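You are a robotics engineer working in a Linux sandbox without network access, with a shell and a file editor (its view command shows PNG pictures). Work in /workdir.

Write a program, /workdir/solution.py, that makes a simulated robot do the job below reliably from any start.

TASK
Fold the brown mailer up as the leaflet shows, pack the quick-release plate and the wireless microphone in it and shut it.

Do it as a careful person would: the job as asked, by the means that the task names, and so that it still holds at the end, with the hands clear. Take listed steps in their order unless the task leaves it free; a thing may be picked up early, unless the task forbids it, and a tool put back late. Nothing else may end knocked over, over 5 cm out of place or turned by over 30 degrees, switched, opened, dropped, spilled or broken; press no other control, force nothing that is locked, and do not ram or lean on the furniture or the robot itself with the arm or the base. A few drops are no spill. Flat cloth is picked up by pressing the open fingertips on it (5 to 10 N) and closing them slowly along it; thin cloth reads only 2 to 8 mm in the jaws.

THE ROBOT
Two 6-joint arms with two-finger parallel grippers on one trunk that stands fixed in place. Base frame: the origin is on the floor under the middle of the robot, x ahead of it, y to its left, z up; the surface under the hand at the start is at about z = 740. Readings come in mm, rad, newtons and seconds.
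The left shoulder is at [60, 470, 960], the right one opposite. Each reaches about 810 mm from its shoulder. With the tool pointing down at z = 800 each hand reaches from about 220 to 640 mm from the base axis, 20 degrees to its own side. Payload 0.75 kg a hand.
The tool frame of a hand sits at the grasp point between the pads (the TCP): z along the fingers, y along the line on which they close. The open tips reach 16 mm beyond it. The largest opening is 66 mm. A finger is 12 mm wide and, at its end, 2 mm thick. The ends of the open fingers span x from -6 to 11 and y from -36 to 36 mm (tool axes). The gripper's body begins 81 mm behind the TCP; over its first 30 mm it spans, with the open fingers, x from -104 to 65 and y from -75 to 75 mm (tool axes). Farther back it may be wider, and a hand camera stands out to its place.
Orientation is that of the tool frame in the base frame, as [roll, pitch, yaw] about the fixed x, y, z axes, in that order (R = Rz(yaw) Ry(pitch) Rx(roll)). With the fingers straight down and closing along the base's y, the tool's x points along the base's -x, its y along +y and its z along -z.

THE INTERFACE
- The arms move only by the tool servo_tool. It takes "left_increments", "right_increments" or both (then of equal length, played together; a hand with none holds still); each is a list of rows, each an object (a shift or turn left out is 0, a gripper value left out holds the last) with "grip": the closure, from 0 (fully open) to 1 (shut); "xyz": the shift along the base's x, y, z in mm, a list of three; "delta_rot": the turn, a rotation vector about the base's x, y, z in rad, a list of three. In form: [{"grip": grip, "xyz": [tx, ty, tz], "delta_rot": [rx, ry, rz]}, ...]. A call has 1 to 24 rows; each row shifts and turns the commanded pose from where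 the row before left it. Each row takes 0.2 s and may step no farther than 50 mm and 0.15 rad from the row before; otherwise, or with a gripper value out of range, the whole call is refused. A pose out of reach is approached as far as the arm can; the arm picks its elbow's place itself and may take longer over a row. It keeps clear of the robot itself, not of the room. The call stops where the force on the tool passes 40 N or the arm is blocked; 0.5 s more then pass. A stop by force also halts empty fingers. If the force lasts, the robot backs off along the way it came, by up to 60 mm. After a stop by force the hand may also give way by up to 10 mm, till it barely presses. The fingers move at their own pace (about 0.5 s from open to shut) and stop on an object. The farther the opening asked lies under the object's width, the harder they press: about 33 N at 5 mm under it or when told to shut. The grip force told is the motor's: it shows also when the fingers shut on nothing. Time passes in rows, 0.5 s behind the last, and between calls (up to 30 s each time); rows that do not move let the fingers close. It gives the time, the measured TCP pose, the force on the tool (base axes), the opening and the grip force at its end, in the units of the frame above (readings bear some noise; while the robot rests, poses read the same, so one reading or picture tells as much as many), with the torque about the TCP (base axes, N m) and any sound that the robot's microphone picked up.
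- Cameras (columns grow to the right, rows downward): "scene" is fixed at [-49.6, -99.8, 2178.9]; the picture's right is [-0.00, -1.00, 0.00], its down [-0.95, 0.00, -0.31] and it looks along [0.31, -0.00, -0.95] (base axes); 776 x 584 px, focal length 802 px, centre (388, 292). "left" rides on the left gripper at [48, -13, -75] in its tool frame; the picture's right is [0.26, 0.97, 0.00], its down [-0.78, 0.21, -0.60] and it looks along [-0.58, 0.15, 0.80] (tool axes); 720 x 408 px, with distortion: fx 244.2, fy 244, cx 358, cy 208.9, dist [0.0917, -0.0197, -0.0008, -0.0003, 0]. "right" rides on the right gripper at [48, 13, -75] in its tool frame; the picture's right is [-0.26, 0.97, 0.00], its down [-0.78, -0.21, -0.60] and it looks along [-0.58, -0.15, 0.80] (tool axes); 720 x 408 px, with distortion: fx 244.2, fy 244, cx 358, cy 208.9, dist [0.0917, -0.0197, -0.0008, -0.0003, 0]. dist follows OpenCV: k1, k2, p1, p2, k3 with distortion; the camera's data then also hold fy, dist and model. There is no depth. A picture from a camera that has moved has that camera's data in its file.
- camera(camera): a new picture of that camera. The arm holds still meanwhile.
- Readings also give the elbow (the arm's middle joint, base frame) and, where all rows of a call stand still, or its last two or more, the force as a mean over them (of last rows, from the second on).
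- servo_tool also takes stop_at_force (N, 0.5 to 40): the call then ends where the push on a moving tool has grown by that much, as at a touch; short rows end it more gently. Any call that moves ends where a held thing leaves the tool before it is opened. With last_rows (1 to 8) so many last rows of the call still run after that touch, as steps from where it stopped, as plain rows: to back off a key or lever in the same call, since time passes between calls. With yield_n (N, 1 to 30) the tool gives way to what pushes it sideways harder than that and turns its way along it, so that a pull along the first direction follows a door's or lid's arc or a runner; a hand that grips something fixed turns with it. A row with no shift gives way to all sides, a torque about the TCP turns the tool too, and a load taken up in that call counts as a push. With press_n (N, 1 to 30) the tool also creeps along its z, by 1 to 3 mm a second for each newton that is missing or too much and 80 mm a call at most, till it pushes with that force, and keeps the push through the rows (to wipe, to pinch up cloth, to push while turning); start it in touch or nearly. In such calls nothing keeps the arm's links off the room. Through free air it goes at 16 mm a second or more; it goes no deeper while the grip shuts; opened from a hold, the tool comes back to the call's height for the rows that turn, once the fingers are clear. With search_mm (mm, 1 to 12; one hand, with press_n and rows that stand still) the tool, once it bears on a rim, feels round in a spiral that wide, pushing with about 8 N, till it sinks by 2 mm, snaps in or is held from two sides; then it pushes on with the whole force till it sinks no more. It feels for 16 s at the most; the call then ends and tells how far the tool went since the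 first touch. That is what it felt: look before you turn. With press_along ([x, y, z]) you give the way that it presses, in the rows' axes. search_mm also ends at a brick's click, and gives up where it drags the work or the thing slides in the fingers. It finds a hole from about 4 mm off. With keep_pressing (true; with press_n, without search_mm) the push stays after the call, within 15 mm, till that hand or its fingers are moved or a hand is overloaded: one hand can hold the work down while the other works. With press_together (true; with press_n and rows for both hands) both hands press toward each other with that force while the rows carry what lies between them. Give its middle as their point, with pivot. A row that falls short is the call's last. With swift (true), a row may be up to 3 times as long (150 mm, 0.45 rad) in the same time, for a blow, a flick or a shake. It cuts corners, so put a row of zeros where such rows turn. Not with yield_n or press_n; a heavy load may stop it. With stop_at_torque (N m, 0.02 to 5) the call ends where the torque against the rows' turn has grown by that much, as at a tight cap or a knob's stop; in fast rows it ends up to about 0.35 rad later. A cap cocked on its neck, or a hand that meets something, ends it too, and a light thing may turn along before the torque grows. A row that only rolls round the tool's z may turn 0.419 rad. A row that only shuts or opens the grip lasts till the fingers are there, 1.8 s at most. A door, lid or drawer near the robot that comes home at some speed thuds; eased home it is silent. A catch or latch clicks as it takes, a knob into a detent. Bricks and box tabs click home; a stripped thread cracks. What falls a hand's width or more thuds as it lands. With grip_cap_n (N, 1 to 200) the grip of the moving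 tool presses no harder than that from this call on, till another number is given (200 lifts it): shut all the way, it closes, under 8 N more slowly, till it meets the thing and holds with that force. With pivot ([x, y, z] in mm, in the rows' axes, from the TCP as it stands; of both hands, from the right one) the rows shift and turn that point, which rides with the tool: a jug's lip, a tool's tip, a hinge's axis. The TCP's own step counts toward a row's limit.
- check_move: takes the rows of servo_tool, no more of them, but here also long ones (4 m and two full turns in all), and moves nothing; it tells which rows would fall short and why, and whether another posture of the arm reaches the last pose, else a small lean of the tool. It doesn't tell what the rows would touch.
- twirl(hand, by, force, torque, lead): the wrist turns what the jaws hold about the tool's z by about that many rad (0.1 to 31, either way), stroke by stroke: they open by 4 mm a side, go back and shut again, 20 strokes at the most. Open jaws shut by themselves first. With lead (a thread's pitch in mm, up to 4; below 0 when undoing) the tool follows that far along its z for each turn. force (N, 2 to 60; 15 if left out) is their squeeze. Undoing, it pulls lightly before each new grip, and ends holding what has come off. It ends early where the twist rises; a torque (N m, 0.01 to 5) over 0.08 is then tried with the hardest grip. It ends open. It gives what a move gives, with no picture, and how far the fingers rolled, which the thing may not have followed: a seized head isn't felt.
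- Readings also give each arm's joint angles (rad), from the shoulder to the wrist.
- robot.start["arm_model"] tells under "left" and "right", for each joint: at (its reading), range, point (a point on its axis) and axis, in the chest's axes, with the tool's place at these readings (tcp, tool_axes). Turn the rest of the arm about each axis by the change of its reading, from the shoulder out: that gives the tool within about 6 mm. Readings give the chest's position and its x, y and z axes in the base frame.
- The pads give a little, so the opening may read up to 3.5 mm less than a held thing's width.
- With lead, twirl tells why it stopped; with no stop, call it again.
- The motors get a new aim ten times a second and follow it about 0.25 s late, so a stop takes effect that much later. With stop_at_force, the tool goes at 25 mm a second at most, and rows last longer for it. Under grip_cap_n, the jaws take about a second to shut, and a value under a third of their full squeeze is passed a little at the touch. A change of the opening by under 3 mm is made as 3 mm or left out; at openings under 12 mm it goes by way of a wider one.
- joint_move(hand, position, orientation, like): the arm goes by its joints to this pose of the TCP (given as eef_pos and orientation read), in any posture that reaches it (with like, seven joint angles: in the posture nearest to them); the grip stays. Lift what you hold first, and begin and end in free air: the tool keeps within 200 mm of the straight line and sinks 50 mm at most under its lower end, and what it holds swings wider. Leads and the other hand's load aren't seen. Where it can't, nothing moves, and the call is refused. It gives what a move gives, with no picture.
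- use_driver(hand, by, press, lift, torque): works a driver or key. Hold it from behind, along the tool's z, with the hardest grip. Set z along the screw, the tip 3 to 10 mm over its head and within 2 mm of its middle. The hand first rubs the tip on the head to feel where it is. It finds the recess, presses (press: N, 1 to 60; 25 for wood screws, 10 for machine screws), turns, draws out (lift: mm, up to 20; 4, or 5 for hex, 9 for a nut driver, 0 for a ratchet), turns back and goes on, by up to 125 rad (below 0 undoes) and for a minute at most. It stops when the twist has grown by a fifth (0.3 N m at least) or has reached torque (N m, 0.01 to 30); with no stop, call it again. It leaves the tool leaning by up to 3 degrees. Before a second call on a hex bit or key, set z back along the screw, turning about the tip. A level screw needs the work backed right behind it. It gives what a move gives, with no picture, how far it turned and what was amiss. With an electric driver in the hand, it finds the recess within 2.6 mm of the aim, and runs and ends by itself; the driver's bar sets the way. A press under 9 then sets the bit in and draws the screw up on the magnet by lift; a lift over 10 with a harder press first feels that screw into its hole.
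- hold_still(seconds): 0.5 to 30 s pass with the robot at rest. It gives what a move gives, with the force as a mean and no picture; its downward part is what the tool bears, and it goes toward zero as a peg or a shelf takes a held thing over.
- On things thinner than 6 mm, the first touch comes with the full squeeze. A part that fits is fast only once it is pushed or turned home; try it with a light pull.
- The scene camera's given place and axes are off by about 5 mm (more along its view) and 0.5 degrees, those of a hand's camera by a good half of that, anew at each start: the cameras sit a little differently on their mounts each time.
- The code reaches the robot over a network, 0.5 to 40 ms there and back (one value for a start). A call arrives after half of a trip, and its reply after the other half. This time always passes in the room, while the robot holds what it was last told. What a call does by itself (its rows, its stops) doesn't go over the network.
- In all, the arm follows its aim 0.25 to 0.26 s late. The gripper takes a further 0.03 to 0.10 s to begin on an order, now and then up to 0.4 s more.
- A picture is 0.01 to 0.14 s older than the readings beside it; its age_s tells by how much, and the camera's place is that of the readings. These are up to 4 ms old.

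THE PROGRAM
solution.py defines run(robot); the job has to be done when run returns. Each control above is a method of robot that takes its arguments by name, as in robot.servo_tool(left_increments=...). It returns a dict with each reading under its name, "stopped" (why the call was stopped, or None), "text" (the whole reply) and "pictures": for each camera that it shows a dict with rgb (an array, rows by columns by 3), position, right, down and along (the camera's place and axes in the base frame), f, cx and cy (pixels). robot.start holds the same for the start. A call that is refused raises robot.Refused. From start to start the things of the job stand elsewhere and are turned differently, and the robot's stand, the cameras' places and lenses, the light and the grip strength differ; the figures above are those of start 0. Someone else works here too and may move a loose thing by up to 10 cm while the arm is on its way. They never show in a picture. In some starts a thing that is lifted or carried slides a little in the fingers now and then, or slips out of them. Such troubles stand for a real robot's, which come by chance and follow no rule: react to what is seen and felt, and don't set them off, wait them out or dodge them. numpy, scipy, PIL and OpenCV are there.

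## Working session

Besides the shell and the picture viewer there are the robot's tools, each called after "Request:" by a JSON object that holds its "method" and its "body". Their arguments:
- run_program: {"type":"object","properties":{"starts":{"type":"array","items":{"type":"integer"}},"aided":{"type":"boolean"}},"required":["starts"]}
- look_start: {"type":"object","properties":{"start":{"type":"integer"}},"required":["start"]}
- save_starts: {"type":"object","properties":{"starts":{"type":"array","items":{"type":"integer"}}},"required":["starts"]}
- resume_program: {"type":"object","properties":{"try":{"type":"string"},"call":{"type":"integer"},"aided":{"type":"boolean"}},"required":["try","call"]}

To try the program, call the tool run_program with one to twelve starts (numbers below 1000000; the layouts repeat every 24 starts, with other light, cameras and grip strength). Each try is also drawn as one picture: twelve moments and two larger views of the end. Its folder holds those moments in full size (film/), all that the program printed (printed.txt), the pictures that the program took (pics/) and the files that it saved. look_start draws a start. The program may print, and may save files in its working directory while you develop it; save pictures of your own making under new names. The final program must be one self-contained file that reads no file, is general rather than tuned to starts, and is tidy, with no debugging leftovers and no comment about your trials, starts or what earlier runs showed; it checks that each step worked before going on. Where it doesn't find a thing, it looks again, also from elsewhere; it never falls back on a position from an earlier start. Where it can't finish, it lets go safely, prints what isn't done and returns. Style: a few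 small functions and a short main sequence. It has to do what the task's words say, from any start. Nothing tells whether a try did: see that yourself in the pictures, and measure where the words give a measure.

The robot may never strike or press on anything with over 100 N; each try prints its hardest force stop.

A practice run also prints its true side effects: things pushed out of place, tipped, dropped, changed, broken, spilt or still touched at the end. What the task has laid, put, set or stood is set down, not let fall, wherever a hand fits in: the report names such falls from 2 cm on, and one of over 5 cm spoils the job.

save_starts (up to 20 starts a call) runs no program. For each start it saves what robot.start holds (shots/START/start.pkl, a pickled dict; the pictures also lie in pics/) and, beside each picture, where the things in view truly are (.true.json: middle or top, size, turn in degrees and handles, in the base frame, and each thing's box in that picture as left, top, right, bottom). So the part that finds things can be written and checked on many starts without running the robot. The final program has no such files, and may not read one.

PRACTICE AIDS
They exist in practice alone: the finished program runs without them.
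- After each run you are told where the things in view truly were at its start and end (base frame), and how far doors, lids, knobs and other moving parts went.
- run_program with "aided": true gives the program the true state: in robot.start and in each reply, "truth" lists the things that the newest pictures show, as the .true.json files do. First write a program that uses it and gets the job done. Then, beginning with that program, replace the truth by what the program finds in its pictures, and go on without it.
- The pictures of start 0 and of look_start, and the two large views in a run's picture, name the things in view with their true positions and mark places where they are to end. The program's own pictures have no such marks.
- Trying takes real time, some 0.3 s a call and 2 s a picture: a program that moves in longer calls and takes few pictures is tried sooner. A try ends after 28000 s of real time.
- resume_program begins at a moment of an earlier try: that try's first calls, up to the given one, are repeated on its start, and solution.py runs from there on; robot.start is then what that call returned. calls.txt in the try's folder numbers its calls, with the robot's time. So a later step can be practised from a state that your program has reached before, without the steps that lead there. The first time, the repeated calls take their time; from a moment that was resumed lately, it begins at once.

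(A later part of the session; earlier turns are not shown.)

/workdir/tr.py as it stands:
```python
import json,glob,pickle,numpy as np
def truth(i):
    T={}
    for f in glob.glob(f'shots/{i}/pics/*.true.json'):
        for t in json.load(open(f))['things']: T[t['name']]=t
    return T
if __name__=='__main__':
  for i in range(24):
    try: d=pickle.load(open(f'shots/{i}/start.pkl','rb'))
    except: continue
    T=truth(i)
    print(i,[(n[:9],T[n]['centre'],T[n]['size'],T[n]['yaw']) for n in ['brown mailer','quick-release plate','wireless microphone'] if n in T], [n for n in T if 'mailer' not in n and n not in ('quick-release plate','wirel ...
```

View /workdir/v/scenesb0.png

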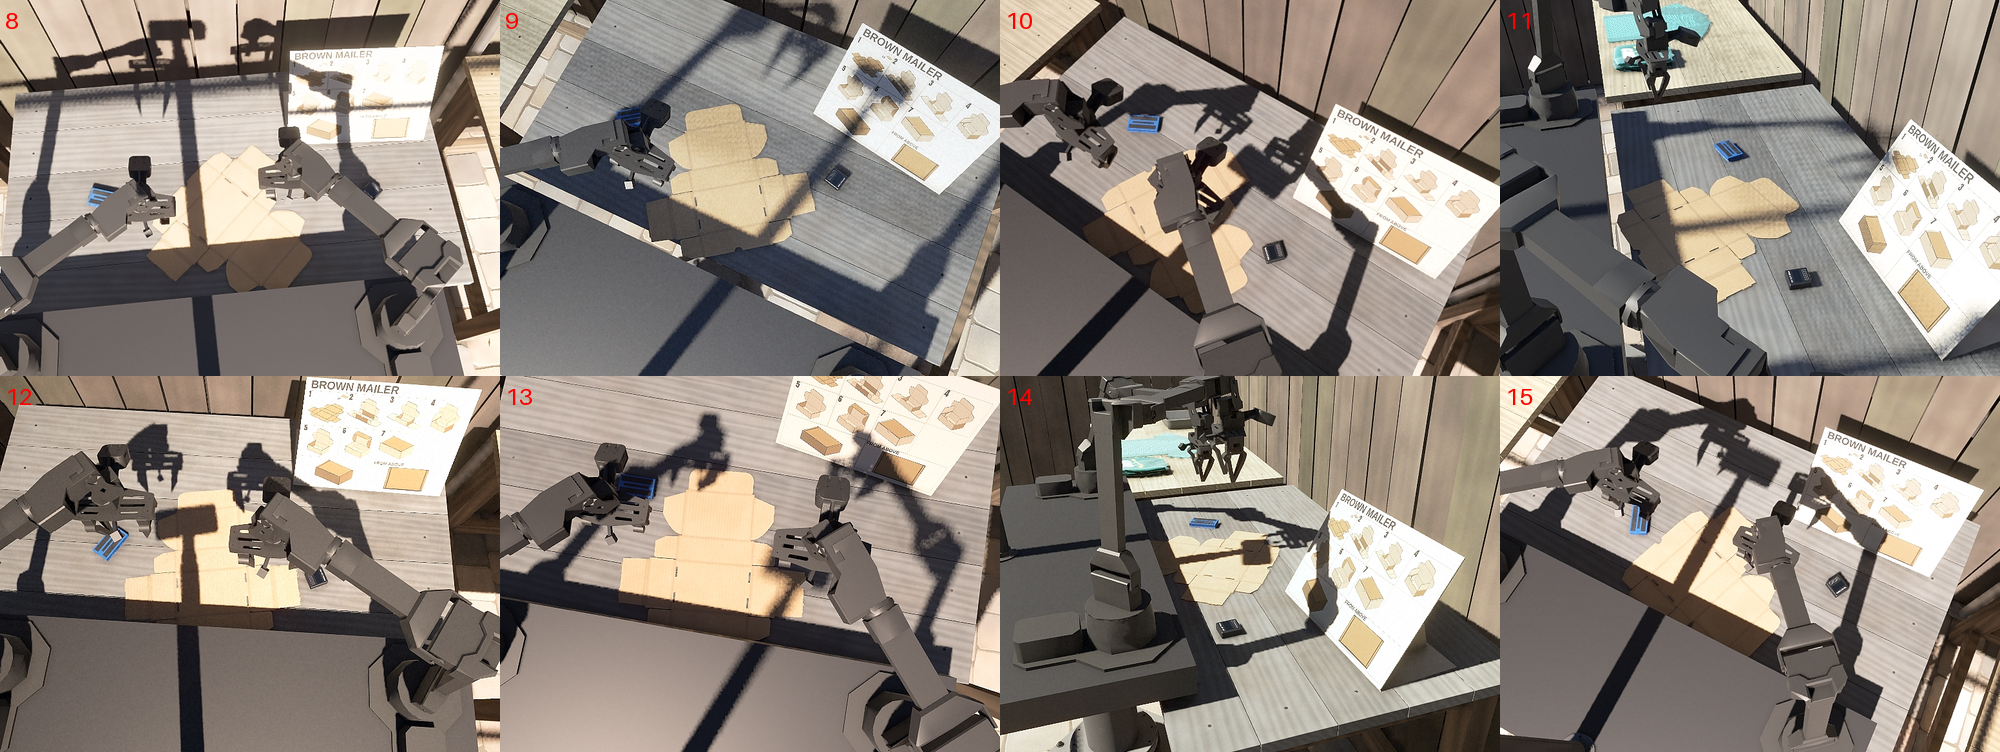

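View /workdir/v/scenesb1.png

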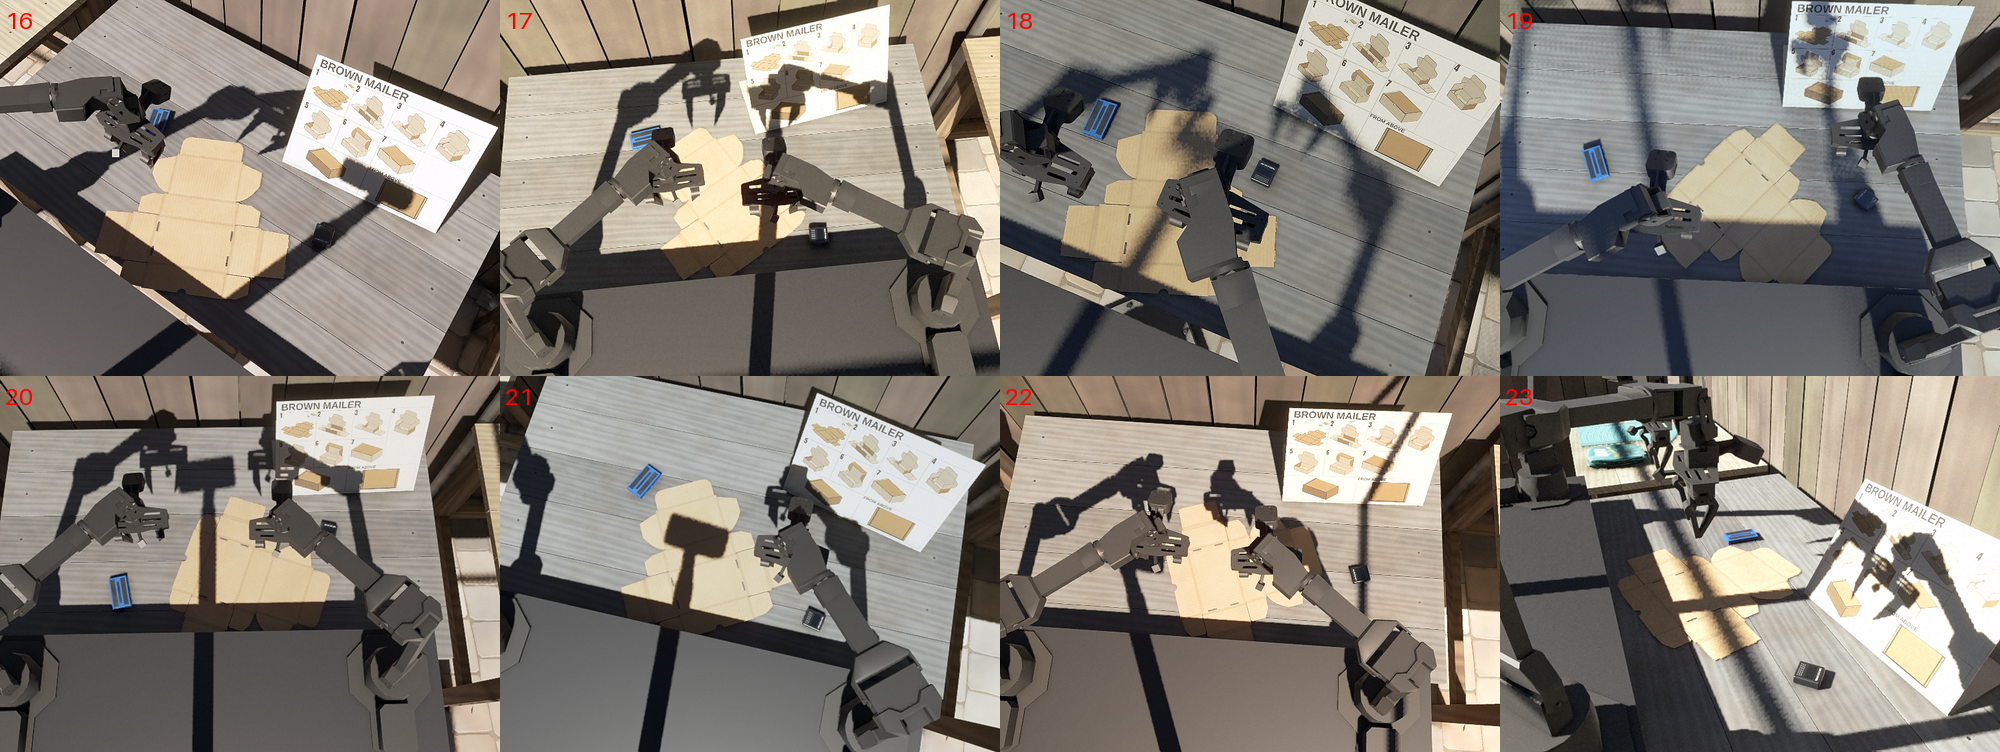

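```bash
mkdir -p /workdir/dev && cd /workdir && cat > dev/kin.py <<'E'
import numpy as np, pickle
from scipy.spatial.transform import Rotation as Rot
class Kin:
    def __init__(s,m,chest=np.array([0,0,960.])):
        k=[0,1,3,4,5,6]
        s.at=np.array(m['at'])[k]; s.ax=np.array(m['axis'])[k]; s.pt=np.array(m['point'])[k]+chest
        s.ax/=np.linalg.norm(s.ax,axis=1)[:,None]
        s.rng=np.array(m['range'])[k]; s.tcp=np.array(m['tcp'])+chest
        s.R=Rot.from_matrix(np.array(m['tool_axes']).T).as_matrix()
    def fk(s,q):
        R=np.eye(3); t=np.zeros(3); P=[];A=[]
        for i in range(6):
            P.append(R@s.pt[i]+t); A.append(R@s.ax[i])
            Ri=Rot.from_rotvec(s.ax[i]*(q[i]-s.at[i])).as_matrix()
            t=R@(s.pt[i]-Ri@s.pt[i])+t; R=R@Ri
        return R@s.tcp+t,R@s.R,np.array(P),np.array(A)
if __name__=='__main__':
    d=pickle.load(open('shots/0/start.pkl','rb'))
    for h in ('left','right'):
        k=Kin(d['arm_model'][h])
        p,R,P,A=k.fk(np.zeros(6)); print(h,p.round(1));print(R.round(3));print(P.round(1));print(A.round(3))
E
python3 dev/kin.py
cat > solution.py <<'E'
import numpy as np, pickle, time, os
from scipy.spatial.transform import Rotation as Rot
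def pose(r,h): return np.array(r[h+'_eef_pos']), Rot.from_euler('xyz',r[h+'_orientation']).as_matrix()
def tool(z,y):
    z=np.array(z,float); z/=np.linalg.norm(z); y=np.array(y,float); y-=z*(y@z); y/=np.linalg.norm(y)
    return np.c_[np.cross(y,z),y,z]
def run(robot):
    st=[robot.start]
    print(os.getcwd(), os.listdir('.'), [a for a in dir(robot) if not a.startswith('_')])
    def go(grip={},**T):
        n=1;D={}
        for h,(p,R) in T.items():
            p0,R0=pose(st[0],h); D[h]=(np.array(p)-p0,Rot.from_matrix(R@R0.T).as_rotvec())
            n=max(n,int(np.linalg.norm(D[h][0])/40)+1,int(np.linalg.norm(D[h][1])/.14)+1)
        a={h+'_increments':[dict(xyz=(d[0]/n).tolist(),delta_rot=(d[1]/n).tolist(),**({'grip':grip[h]} if h in grip else {})) for _ in range(n)] for h,d in D.items()}
        t=time.time()
        st[0]=r=robot.servo_tool(**a)
        print('real',round(time.time()-t,2),'n',n,'t',r['time'],r['stopped'],list(r['pictures']))
        for h,(p,R) in T.items():
            p0,R0=pose(r,h); print('  ',h,(p0-p).round(1),np.degrees(Rot.from_matrix(R0@R.T).as_rotvec()).round(1),r[h+'_ft_force'],r[h+'_joint angles'])
        return r
    dn=tool([0,0,-1],[0,1,0])
    r=go(left=([380,330,1000],dn),right=([330,-330,1000],dn))
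    print(r['text']); print(r.keys())
    r=robot.servo_tool(left_increments=[{}],right_increments=[{}]); print(r['text'])
    r=robot.servo_tool(left_increments=[{'xyz':[0,0,0]}],right_increments=[{'xyz':[0,0,0]}]); print(r['text'])
    r=robot.servo_tool(left_increments=[{'xyz':[0,0,1]}]); print(r['text'])
    r=robot.servo_tool(left_increments=[{'xyz':[0,0,1]}]); print(r['text']); st[0]=r
    r=robot.camera(camera='scene'); print(r['text'],r.keys())
    # leaflet
    go(right=([450,-420,930],tool([.55,.15,-.8],[0,1,0])))
    robot.camera(camera='right')
    # look at each other's gripper
    go(left=([380,70,900],tool([0,0,-1],[0,1,0])),right=([380,-90,880],tool([0,.5,-.86],[-1,0,0])))
    robot.camera(camera='right');robot.camera(camera='left')
    go(left=([380,70,900],tool([0,0,-1],[1,0,0])))
    robot.camera(camera='right');robot.camera(camera='left')
    go(left=([380,70,900],tool([0,0,-1],[1,0,0])),grip={'left':1})
    robot.camera(camera='right');robot.camera(camera='left');robot.camera(camera='scene')
    go(left=([300,250,1000],dn),right=([250,-160,900],tool([-.3,0,-1],[0,1,0])),grip={'right':1})
    robot.camera(camera='right')
E
```

```text
left [ 119.5  470.  1759.7]
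[[ 1.     0.001 -0.001]
 [-0.001  1.    -0.   ]
 [ 0.001  0.     1.   ]]
[[  60.   470.   911.9]
 [  60.   470.   960. ]
 [ 119.5  469.9 1260. ]
 [ 119.6  470.  1460. ]
 [ 119.5  470.  1560. ]
 [ 119.5  470.  1664.7]]
[[ 0.  0. -1.]
 [ 0.  1.  0.]
 [ 0.  1.  0.]
 [ 0. -0. -1.]
 [-0.  1.  0.]
 [ 0.  0. -1.]]
right [ 119.5 -470.  1759.8]
[[ 1.    -0.001 -0.001]
 [ 0.001  1.     0.   ]
 [ 0.001 -0.     1.   ]]
[[  60.  -470.   912. ]
 [  60.  -470.   960. ]
 [ 119.5 -470.  1260. ]
 [ 119.5 -470.  1460. ]
 [ 119.5 -470.  1560.1]
 [ 119.6 -470.  1664.8]]
[[ 0.  0.  1.]
 [ 0.  1.  0.]
 [ 0.  1. -0.]
 [-0.  0.  1.]
 [ 0.  1. -0.]
 [-0.  0.  1.]]
```

Request:
{"method": "run_program", "body": {"starts": [3], "aided": true}}

```text
start 3: the program ran to its end; ended at 17 s after 20 calls; force stops 0; side effects: none; picture: runs/003_start3/film.png
truly, at the start (base frame, mm): brown mailer middle [323.0, -104.0, 741.0], turned -87.0 degrees; quick-release plate middle [510.0, 250.0, 748.0], turned -156.0 degrees; brown mailer inside top [327.0, -104.0, 743.0], turned -87.0 degrees; wireless microphone middle [474.0, -288.0, 749.0], turned -93.0 degrees; brown mailer right back ear middle [421.0, -221.0, 741.0], turned to 0.0 degrees (shut 90.0, open 0.0); brown mailer right inner wall middle [333.0, -303.0, 741.0], turned to 0.0 degrees (shut 90.0, open 0.0); brown mailer right wall top middle [331.0, -268.0, 741.0], turned to 0.0 degrees (shut 90.0, open 0.0); brown mailer right outer wall middle [330.0, -234.0, 741.0], turned to 0.0 degrees (shut 90.0, open 0.0); brown mailer left wall top middle [314.0, 61.0, 741.0], turned to 0.0 degrees (shut 90.0, open 0.0); brown mailer left inner wall middle [312.0, 95.0, 741.0], turned to 0.0 degrees (shut 90.0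, open 0.0); brown mailer left outer wall middle [316.0, 26.0, 741.0], turned to 0.0 degrees (shut 90.0, open 0.0); brown mailer left back ear middle [408.0, 23.0, 741.0], turned to 0.0 degrees (shut 90.0, open 0.0); brown mailer right lid wing middle [514.0, -204.0, 741.0], turned to 0.0 degrees (shut 90.0, open 0.0); brown mailer left front ear middle [224.0, 13.0, 741.0], turned to -0.0 degrees (shut 90.0, open 0.0); brown mailer right front ear middle [238.0, -231.0, 741.0], turned to -0.0 degrees (shut 90.0, open 0.0); brown mailer left lid wing middle [502.0, 16.0, 741.0], turned to 0.0 degrees (shut 90.0, open 0.0)
truly, at the end (base frame, mm): brown mailer middle [323.0, -104.0, 741.0], turned -87.0 degrees; quick-release plate middle [510.0, 250.0, 748.0], turned -156.0 degrees; brown mailer inside top [327.0, -104.0, 743.0], turned -87.0 degrees; wireless microphone middle [474.0, -288.0, 749.0], turned -93.0 degrees; brown mailer front wall middle [230.0, -109.0, 741.0], turned to 0.0 degrees (shut 90.0, open 0.0); brown mailer right front ear middle [238.0, -231.0, 741.0], turned to -0.0 degrees (shut 90.0, open 0.0); brown mailer right outer wall middle [330.0, -234.0, 741.0], turned to 0.0 degrees (shut 90.0, open 0.0); brown mailer right wall top middle [331.0, -268.0, 741.0], turned to 0.0 degrees (shut 90.0, open 0.0); brown mailer right inner wall middle [333.0, -303.0, 741.0], turned to 0.0 degrees (shut 90.0, open 0.0); brown mailer left front ear middle [224.0, 13.0, 741.0], turned to -0.0 degrees (shut 90.0, open 0.0); brown mailer back wall middle [416.0, -99.0, 741.0], turned to -0.0 degrees (shut 90.0, open 0.0); brown mailer right back ear middle [421.0, -221.0, 741.0], turned to 0.0 degrees (shut 90.0, open 0.0); brown mailer left outer wall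 middle [316.0, 26.0, 741.0], turned to 0.0 degrees (shut 90.0, open 0.0); brown mailer left wall top middle [314.0, 61.0, 741.0], turned to 0.0 degrees (shut 90.0, open 0.0); brown mailer left back ear middle [408.0, 23.0, 741.0], turned to 0.0 degrees (shut 90.0, open 0.0); brown mailer left inner wall middle [312.0, 95.0, 741.0], turned to 0.0 degrees (shut 90.0, open 0.0)
truly, parts that move: brown mailer right back ear turns from 90 (shut) to 0 (open) degrees: 0 at the start, 0 to 0 on the way, 0 at the end; brown mailer right inner wall turns from 90 (shut) to 0 (open) degrees: 0 at the start, 0 to 0 on the way, 0 at the end; brown mailer right wall top turns from 90 (shut) to 0 (open) degrees: 0 at the start, 0 to 0 on the way, 0 at the end; brown mailer right outer wall turns from 90 (shut) to 0 (open) degrees: 0 at the start, 0 to 0 on the way, 0 at the end; brown mailer left wall top turns from 90 (shut) to 0 (open) degrees: 0 at the start, 0 to 0 on the way, 0 at the end; brown mailer left inner wall turns from 90 (shut) to 0 (open) degrees: 0 at the start, 0 to 0 on the way, 0 at the end; brown mailer left outer wall turns from 90 (shut) to 0 (open) degrees: 0 at the start, 0 to 0 on the way, 0 at the end; brown mailer left back ear turns from 90 (shut) to 0 (open) degrees: 0 at the start, 0 to 0 on the way, 0 at the end
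ime: 4.1
left_eef_pos: [378.7, 328.6, 1003.1]
left_orientation: [-3.138, -0.014, -3.14]
left_ft_force: [6.0, -3.6, 0.5]
left_wrist_torque: [0.15, 0.13, 0.04]
left_width: 66.1
left_finger_force: 0.1
left_joint angles: [0.414, -0.01, 0.0, 1.775, 0.009, 1.389, 0.412]
left_elbow: [112.0, 447.0, 1261.0]
right_eef_pos: [330.7, -328.0, 999.7]
right_orientation: [-3.135, -0.012, -3.14]
right_ft_force: [8.4, 5.9, 3.3]
right_wrist_torque: [-0.2, 0.21, 0.01]
right_width: 66.1
right_finger_force: 0.0
right_joint angles: [0.483, -0.145, 0.0, 1.937, 0.0, 1.363, 0.482]
right_elbow: [74.1, -462.9, 1265.1]
left joints allow a turn about the tool's z of: [3.316, -2.618]
chest position: [0.0, -0.0, 960.0]
chest axes: [[1.0, 0.0, 0.0], [0.0, 1.0, 0.0], [0.0, 0.0, 1.0]]
time: 4.8
left_eef_pos: [378.7, 329.1, 1003.2]
left_orientation: [-3.138, -0.014, -3.14]
left_ft_force: [4.6, -3.6, -1.3]
left_wrist_torque: [0.04, -0.17, 0.02]
left_width: 66.1
left_finger_force: 0.1
left_joint angles: [0.412, -0.01, 0.0, 1.775, 0.009, 1.389, 0.41]
left_elbow: [112.0, 447.0, 1261.0]
right_eef_pos: [330.6, -328.1, 999.7]
right_orientation: [-3.135, -0.012, -3.14]
right_ft_force: [8.4, 4.9, 2.7]
right_wrist_torque: [-0.21, 0.24, 0.0]
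right_width: 66.1
right_finger_force: 0.1
right_joint angles: [0.483, -0.145, 0.0, 1.937, 0.0, 1.363, 0.482]
right_elbow: [74.1, -462.9, 1265.1]
left joints allow a turn about the tool's z of: [3.316, -2.618]
chest position: [0.0, -0.0, 960.0]
chest axes: [[1.0, 0.0, 0.0], [0.0, 1.0, 0.0], [0.0, 0.0, 1.0]]
taken dict_keys(['stopped', 'text', 'taken', 'truth', 'pictures'])
real 1.66 n 5 t 6.3 None []
   right [-0.4  2.4  8.4] [ 0.6 -1.   0.8] [2.5, -0.1, 4.2] [0.066, -0.11, 0.0, 2.267, 0.361, 0.379, -0.29]
real 3.45 n 11 t 9.2 None []
   left [-0.9  7.3  3.1] [ 0.  -0.5 -0.1] [-9.2, 10.7, -1.2] [0.89, 0.581, 0.0, 1.243, -0.005, 1.312, 0.888]
   right [ -1.9 -11.3  -6.6] [-0.1  1.2 -1.2] [-8.9, -8.4, 0.3] [0.698, 0.389, 0.0, 1.778, 0.627, 0.724, -1.272]
real 3.59 n 12 t 12.1 None []
   left [ 0.1 -2.  -1.4] [-0.   1.5  0.6] [-11.8, 14.0, -2.1] [0.89, 0.632, 0.0, 1.171, 0.021, 1.354, -0.675]
real 1.56 n 1 t 13.4 None []
   left [ 2.9 -2.2 -4.1] [ 0.1  0.4 -0.2] [8.4, -9.3, 3.2] [0.894, 0.632, 0.0, 1.178, 0.003, 1.337, -0.682]
real 3.97 n 13 t 16.6 None []
   left [ 1.7 -5.3  3.4] [ 2.1  0.3 -0.8] [8.4, -9.2, 2.2] [0.764, -0.058, 0.0, 1.829, -0.023, 1.398, 0.754]
   right [ 2.5  2.9 -9.4] [-1.7  0.2  1.4] [4.2, 3.3, -4.5] [0.908, 0.298, 0.0, 1.785, 0.216, 1.276, 0.801]
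```

```bash
cd /workdir/runs/003_start3; ls . pics film; head -c 1500 printed.txt; cat calls.txt | cut -c1-200 | head -30; grep -n "left_eef_pos" printed.txt; python3 -c "
from PIL import Image
import glob
fs=sorted(f for f in glob.glob('pics/*.png') if 'scene' not in f); print(fs)
fs=fs[-8:]
W=Image.new('RGB',(1440,408*4))
for j,f in enumerate(fs): W.paste(Image.open(f),((j%2)*720,(j//2)*408))
W.save('/workdir/v/a.png')"
```

```text
.:
calls.txt
film
film.png
pics
printed.txt
solution.py

film:
00_0s.png
01_0s.png
02_5s.png
03_5s.png
04_5s.png
05_12s.png
06_12s.png
07_13s.png
08_13s.png
09_13s.png
10_17s.png
11_17s.png

pics:
000_left.json
000_left.png
000_right.json
000_right.png
000_scene.json
000_scene.png
006_scene.json
006_scene.png
008_right.json
008_right.png
010_right.json
010_right.png
011_left.json
011_left.png
014_right.json
014_right.png
015_left.json
015_left.png
017_right.json
017_right.png
018_left.json
018_left.png
019_scene.json
019_scene.png
021_right.json
021_right.png
/workdir/runs/003_start3 ['.link', 'solution.py', 'printed.txt', 'pics'] ['Refused', 'start']
real 2.41 n 7 t 1.9 None []
   left [-0.9 -3.3  3.6] [-0.1  0.7  0. ] [11.1, -5.8, 3.5] [0.419, -0.009, 0.0, 1.77, 0.007, 1.391, 0.415]
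   right [1.4 3.2 0.4] [-0.6  0.7  0.2] [8.1, 5.8, 3.1] [0.487, -0.14, 0.0, 1.93, -0.003, 1.367, 0.485]
time: 1.9
left_eef_pos: [379.1, 326.7, 1003.6]
left_orientation: [-3.14, -0.012, -3.141]
left_ft_force: [11.1, -5.8, 3.5]
left_wrist_torque: [0.16, 0.17, 0.04]
left_width: 66.1
left_finger_force: 0.0
left_joint angles: [0.419, -0.009, 0.0, 1.77, 0.007, 1.391, 0.415]
left_elbow: [112.0, 447.0, 1259.9]
right_eef_pos: [331.4, -326.8, 1000.4]
right_orientation: [-3.131, -0.012, -3.139]
right_ft_force: [8.1, 5.8, 3.1]
right_wrist_torque: [-0.15, 0.26, -0.03]
right_width: 66.1
right_finger_force: 0.0
right_joint angles: [0.487, -0.14, 0.0, 1.93, -0.003, 1.367, 0.485]
right_elbow: [75.0, -462.2, 1265.0]
left joints allow a turn about the tool's z of: [3.316, -2.618]
right joints allow a turn about the tool's z of: [2.443, -3.491]
chest position: [0.0, -0.0, 960.0]
chest axes: [[1.0, 0.0, 0.0], [0.0, 1.0, 0.0], [0.0, 0.0, 1.0]]
dict_keys(['stopped', 'text', 'time', 'left_eef_pos', 'left_orientation', 'left_ft_force', 'left_wrist_torque', 'left_width', 'left_finger_force', 'left_joint angles', 'left_elbow', 'right_eef_pos', 'right_orientation', 'right_ft_force', 'right_wrist_torque', 'right_width', 'right_finger_force', 'right_joint angles', 'right_elbow', 1 1.9 s servo_tool
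2 2.7 s servo_tool
3 3.4 s servo_tool
4 4.1 s servo_tool
5 4.8 s servo_tool
6 4.8 s camera
7 6.3 s servo_tool
8 6.4 s camera
9 9.2 s servo_tool
10 9.2 s camera
11 9.2 s camera
12 12.1 s servo_tool
13 12.1 s camera
14 12.2 s camera
15 13.4 s servo_tool
16 13.4 s camera
17 13.4 s camera
18 13.4 s camera
19 16.6 s servo_tool
20 16.6 s camera
6:left_eef_pos: [379.1, 326.7, 1003.6]
26:dict_keys(['stopped', 'text', 'time', 'left_eef_pos', 'left_orientation', 'left_ft_force', 'left_wrist_torque', 'left_width', 'left_finger_force', 'left_joint angles', 'left_elbow', 'right_eef_pos', 'right_orientation', 'right_ft_force', 'right_wrist_torque', 'right_width', 'right_finger_force', 'right_joint angles', 'right_elbow', "left joints allow a turn about the tool's z of", "right joints allow a turn about the tool's z of", 'chest position', 'chest axes', 'truth', 'pictures'])
28:left_eef_pos: [378.5, 327.9, 1003.4]
51:left_eef_pos: [378.4, 327.9, 1003.3]
74:left_eef_pos: [378.7, 328.6, 1003.1]
94:left_eef_pos: [378.7, 329.1, 1003.2]
['pics/000_left.png', 'pics/000_right.png', 'pics/008_right.png', 'pics/010_right.png', 'pics/011_left.png', 'pics/014_right.png', 'pics/015_left.png', 'pics/017_right.png', 'pics/018_left.png', 'pics/021_right.png']
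```

View /workdir/v/a.png

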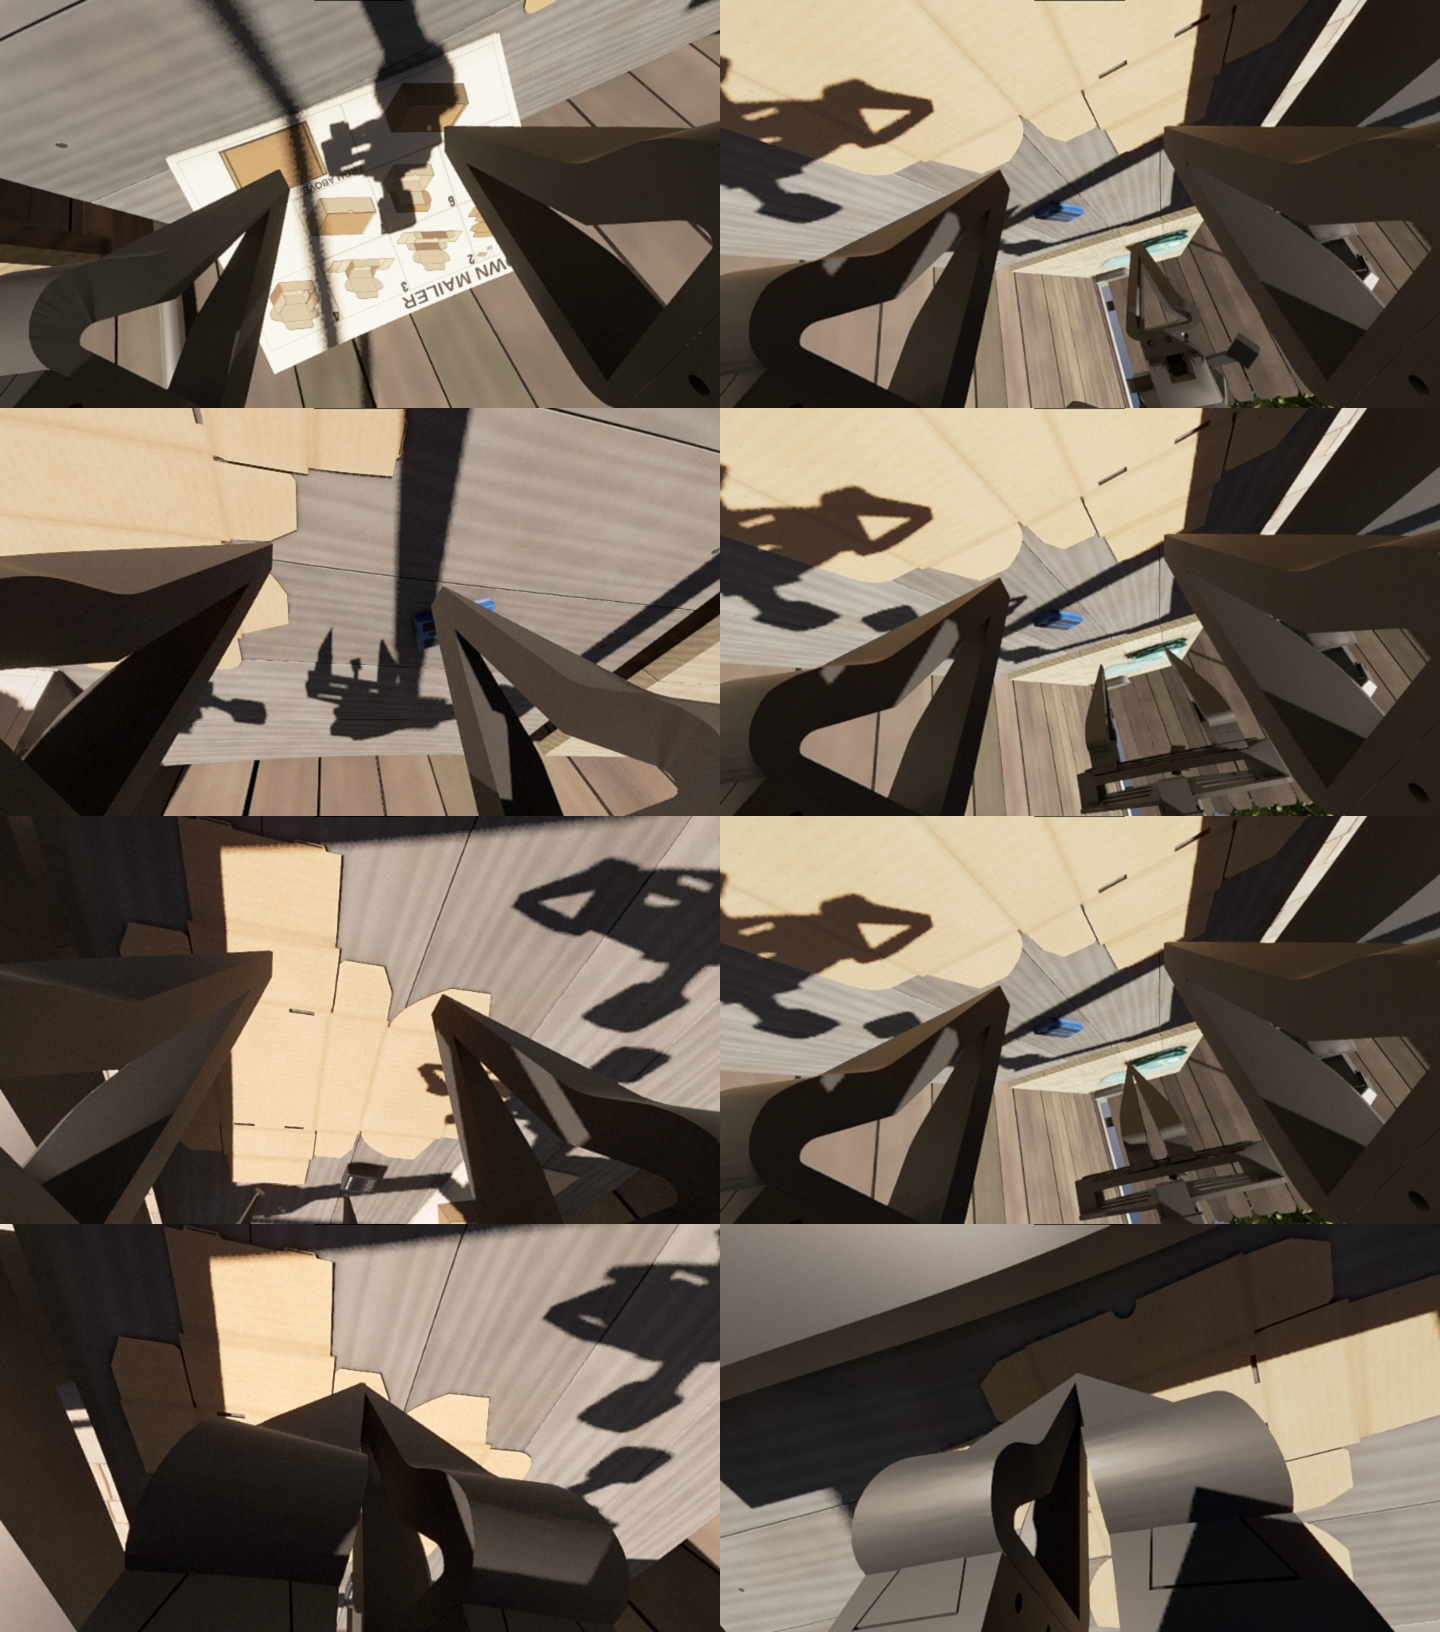

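View /workdir/runs/003_start3/film.png

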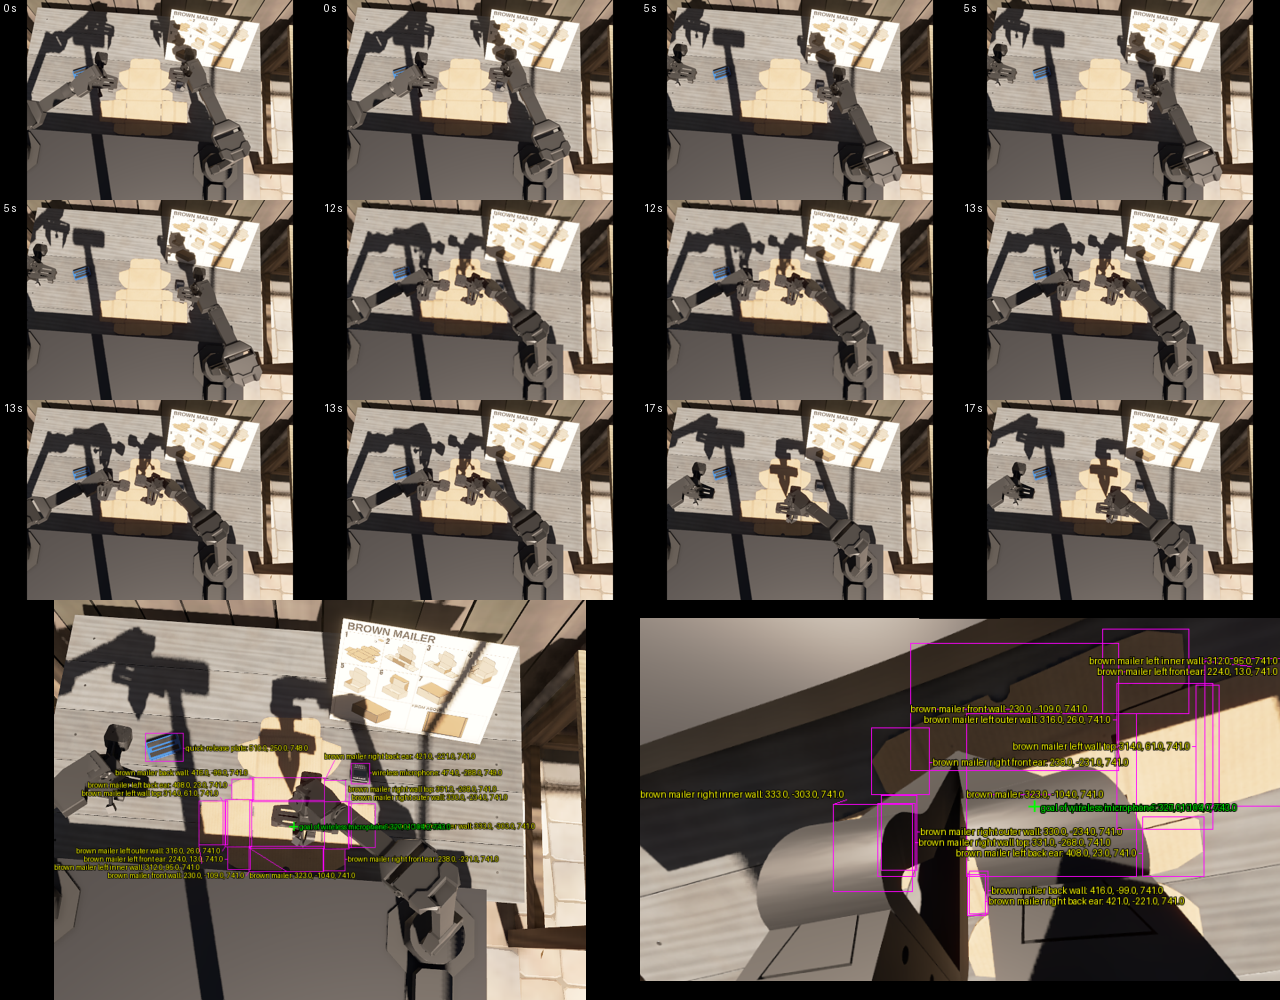

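```bash
cd /workdir; cat > dev/cam.py <<'E'
import numpy as np, cv2, json
from PIL import Image
def load(png):
    c=json.load(open(png[:-4]+'.json')); c={k:(np.array(v) if isinstance(v,list) else v) for k,v in c.items()}
    c['rgb']=np.array(Image.open(png).convert('RGB')); return c
def project(c,P):
    d=P-c['position']; z=d@c['along']; x=d@c['right']/z; y=d@c['down']/z
    if 'dist' in c:
        k1,k2,p1,p2,k3=c['dist']; r=x*x+y*y; g=1+k1*r+k2*r*r+k3*r**3
        x,y=x*g+2*p1*x*y+p2*(r+2*x*x),y*g+p1*(r+2*y*y)+2*p2*x*y
    return np.stack([c['cx']+c['f']*x,c['cy']+c.get('fy',c['f'])*y],-1)
def rect(c,cx,cy,yaw,s=2,z=743,ur=(-260,260),vr=(-150,330)):
    u,v=np.meshgrid(np.arange(ur[0],ur[1],1/s),np.arange(vr[1],vr[0],-1/s))
    a=np.radians(yaw); P=np.stack([cx+u*np.cos(a)-v*np.sin(a),cy+u*np.sin(a)+v*np.cos(a),0*u+z],-1)
    m=project(c,P).astype(np.float32)
    return cv2.remap(c['rgb'],m[...,0],m[...,1],cv2.INTER_CUBIC)
E
cat > t1.py <<'E'
import sys; sys.path.insert(0,'dev')
from cam import *; from tr import truth
c=load('shots/16/pics/000_scene.png'); T=truth(16)['brown mailer']
im=rect(c,*T['centre'][:2],T['yaw'],s=2.4)
Image.fromarray(im).save('v/a.png')
E
python3 t1.py
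```

```text
(no output)
```

View /workdir/v/a.png

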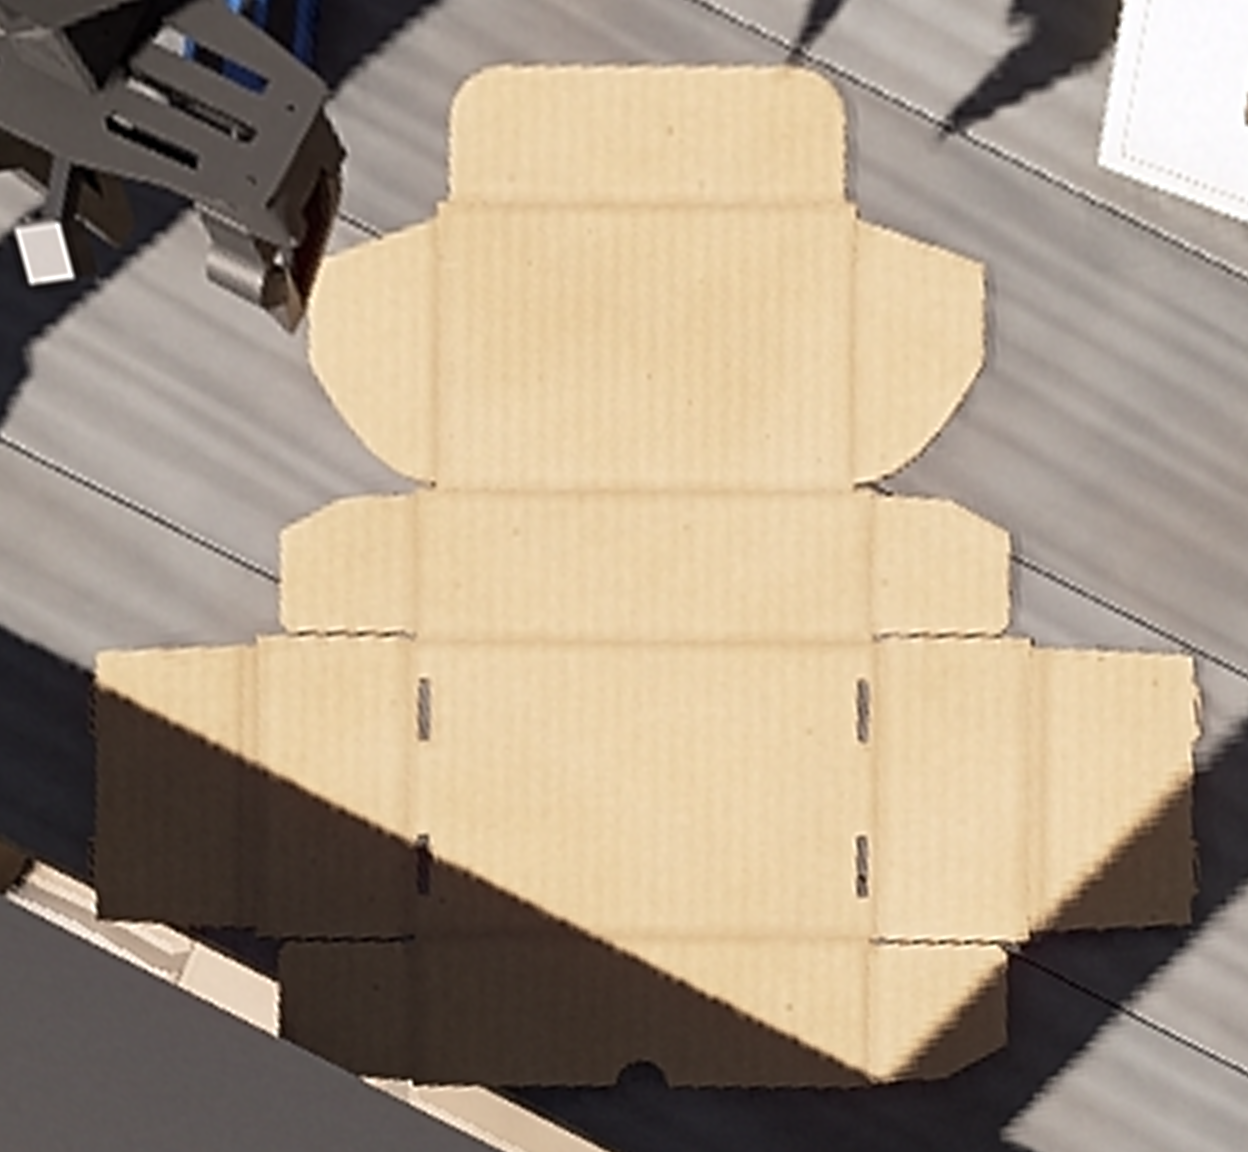

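```bash
cd /workdir
cat > dev/base.py <<'E'
import numpy as np, pickle, time, cv2
from scipy.spatial.transform import Rotation as Rot
HANDS=('left','right'); SIDE={'left':1,'right':-1}
def unit(v):
    v=np.array(v,float); return v/np.linalg.norm(v)
def rot(v): return cv2.Rodrigues(np.array(v,float))[0]
def rotvec(R): return Rot.from_matrix(R).as_rotvec()
def pose(r,h): return np.array(r[h+'_eef_pos']), Rot.from_euler('xyz',r[h+'_orientation']).as_matrix()
def joints(r,h): return np.array(r[h+'_joint angles'])[[0,1,3,4,5,6]]
def tool(z,y):
    z=unit(z); y=np.array(y,float); y=unit(y-z*(y@z))
    return np.c_[np.cross(y,z),y,z]
class Kin:
    def __init__(s,m,chest=np.array([0,0,960.])):
        k=[0,1,3,4,5,6]
        s.at=np.array(m['at'])[k]; s.ax=np.array(m['axis'])[k]; s.pt=np.array(m['point'])[k]+chest
        s.ax/=np.linalg.norm(s.ax,axis=1)[:,None]
        s.rng=np.array(m['range'])[k]; s.tcp=np.array(m['tcp'])+chest
        s.R=Rot.from_matrix(np.array(m['tool_axes']).T).as_matrix()
    def fk(s,q):
        R=np.eye(3); t=np.zeros(3); P=[];A=[]
        for i in range(6):
            P.append(R@s.pt[i]+t); A.append(R@s.ax[i])
            Ri=rot(s.ax[i]*(q[i]-s.at[i]))
            t=R@(s.pt[i]-Ri@s.pt[i])+t; R=R@Ri
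        return R@s.tcp+t,R@s.R,np.array(P),np.array(A)
    def ik(s,p,R,q):
        q=np.array(q,float)
        for _ in range(60):
            p0,R0,P,A=s.fk(q); e=np.r_[p-p0,200*rotvec(R@R0.T)]
            if np.abs(e).max()<.02: break
            J=np.r_[np.cross(A,p0-P).T,200*A.T]
            dq=np.linalg.solve(J.T@J+25*np.eye(6),J.T@e); dq*=min(1,.4/np.abs(dq).max())
            q=np.clip(q+dq,s.rng[:,0],s.rng[:,1])
        return q,np.abs(e).max()
E
cat > dev/cal.py <<'E'
def run(robot):
    st=[robot.start]; cmd={h:pose(st[0],h) for h in HANDS}; K={h:Kin(robot.start['arm_model'][h]) for h in HANDS}
    log=[]
    def go(h,p,R):
        p0,R0=cmd[h]; d=np.array(p)-p0; w=rotvec(R@R0.T)
        n=min(24,max(int(np.linalg.norm(d)/35)+1,int(np.linalg.norm(w)/.13)+1))
        st[0]=r=robot.servo_tool(**{h+'_increments':[dict(xyz=(d/n).tolist(),delta_rot=(w/n).tolist(),grip=0)]*n})
        cmd[h]=(np.array(p,float),R)
        if r['stopped']: print(r['stopped']); cmd[h]=pose(r,h)
    T={t['name']:t for t in robot.start['truth']}; c=np.array(T['brown mailer']['centre'],float)
    rng=np.random.default_rng(int(c[0]))
    dn=tool([0,0,-1],[0,1,0])
    for h in HANDS: go(h,[330,SIDE[h]*400,1000],dn)
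    for h in HANDS:
        k=0
        while k<26:
            p=c+[rng.uniform(-50,170),SIDE[h]*rng.uniform(-60,220),rng.uniform(50,130)]
            rad=unit(np.r_[(p-[60,470*SIDE[h],0])[:2],0]); az=rng.uniform(-.9,.9); tilt=np.radians(rng.uniform(0,50))
            dirn=rot([0,0,az])@rad; z=dirn*np.sin(tilt)+[0,0,-np.cos(tilt)]
            R=tool(z,np.cross([0,0,1],dirn))@rot([0,0,rng.uniform(-1.6,1.6)])
            if np.linalg.norm(rotvec(R@cmd[h][1].T))>1.7: continue
            q,e=K[h].ik(p,R,joints(st[0],h))
            if e>.1 or q[2]<.5 or q[4]<.25 or abs(q[5])>2.3: continue
            look=R@[-.58,0,.8]; cam=p+R@[48,0,-75]
            if look[2]>-.55: continue
            hit=cam+look*(743-cam[2])/look[2]
            if np.linalg.norm((hit-c-[70,0,0])[:2])>170: continue
            q0=joints(st[0],h)
            go(h,p,R); k+=1
            pic=robot.camera(camera=h)['pictures'][h]
            log.append(dict(h=h,cmd=cmd[h],qc=q,q0=q0,r={a:b for a,b in st[0].items() if a!='pictures'},pic=pic))
        go(h,[330,SIDE[h]*400,1000],dn)
    pic=robot.camera(camera='scene')
    pickle.dump(dict(log=log,start=robot.start,scene=pic),open('cal.pkl','wb'))
E
cat dev/base.py dev/cal.py > solution.py
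```

```text
(no output)
```

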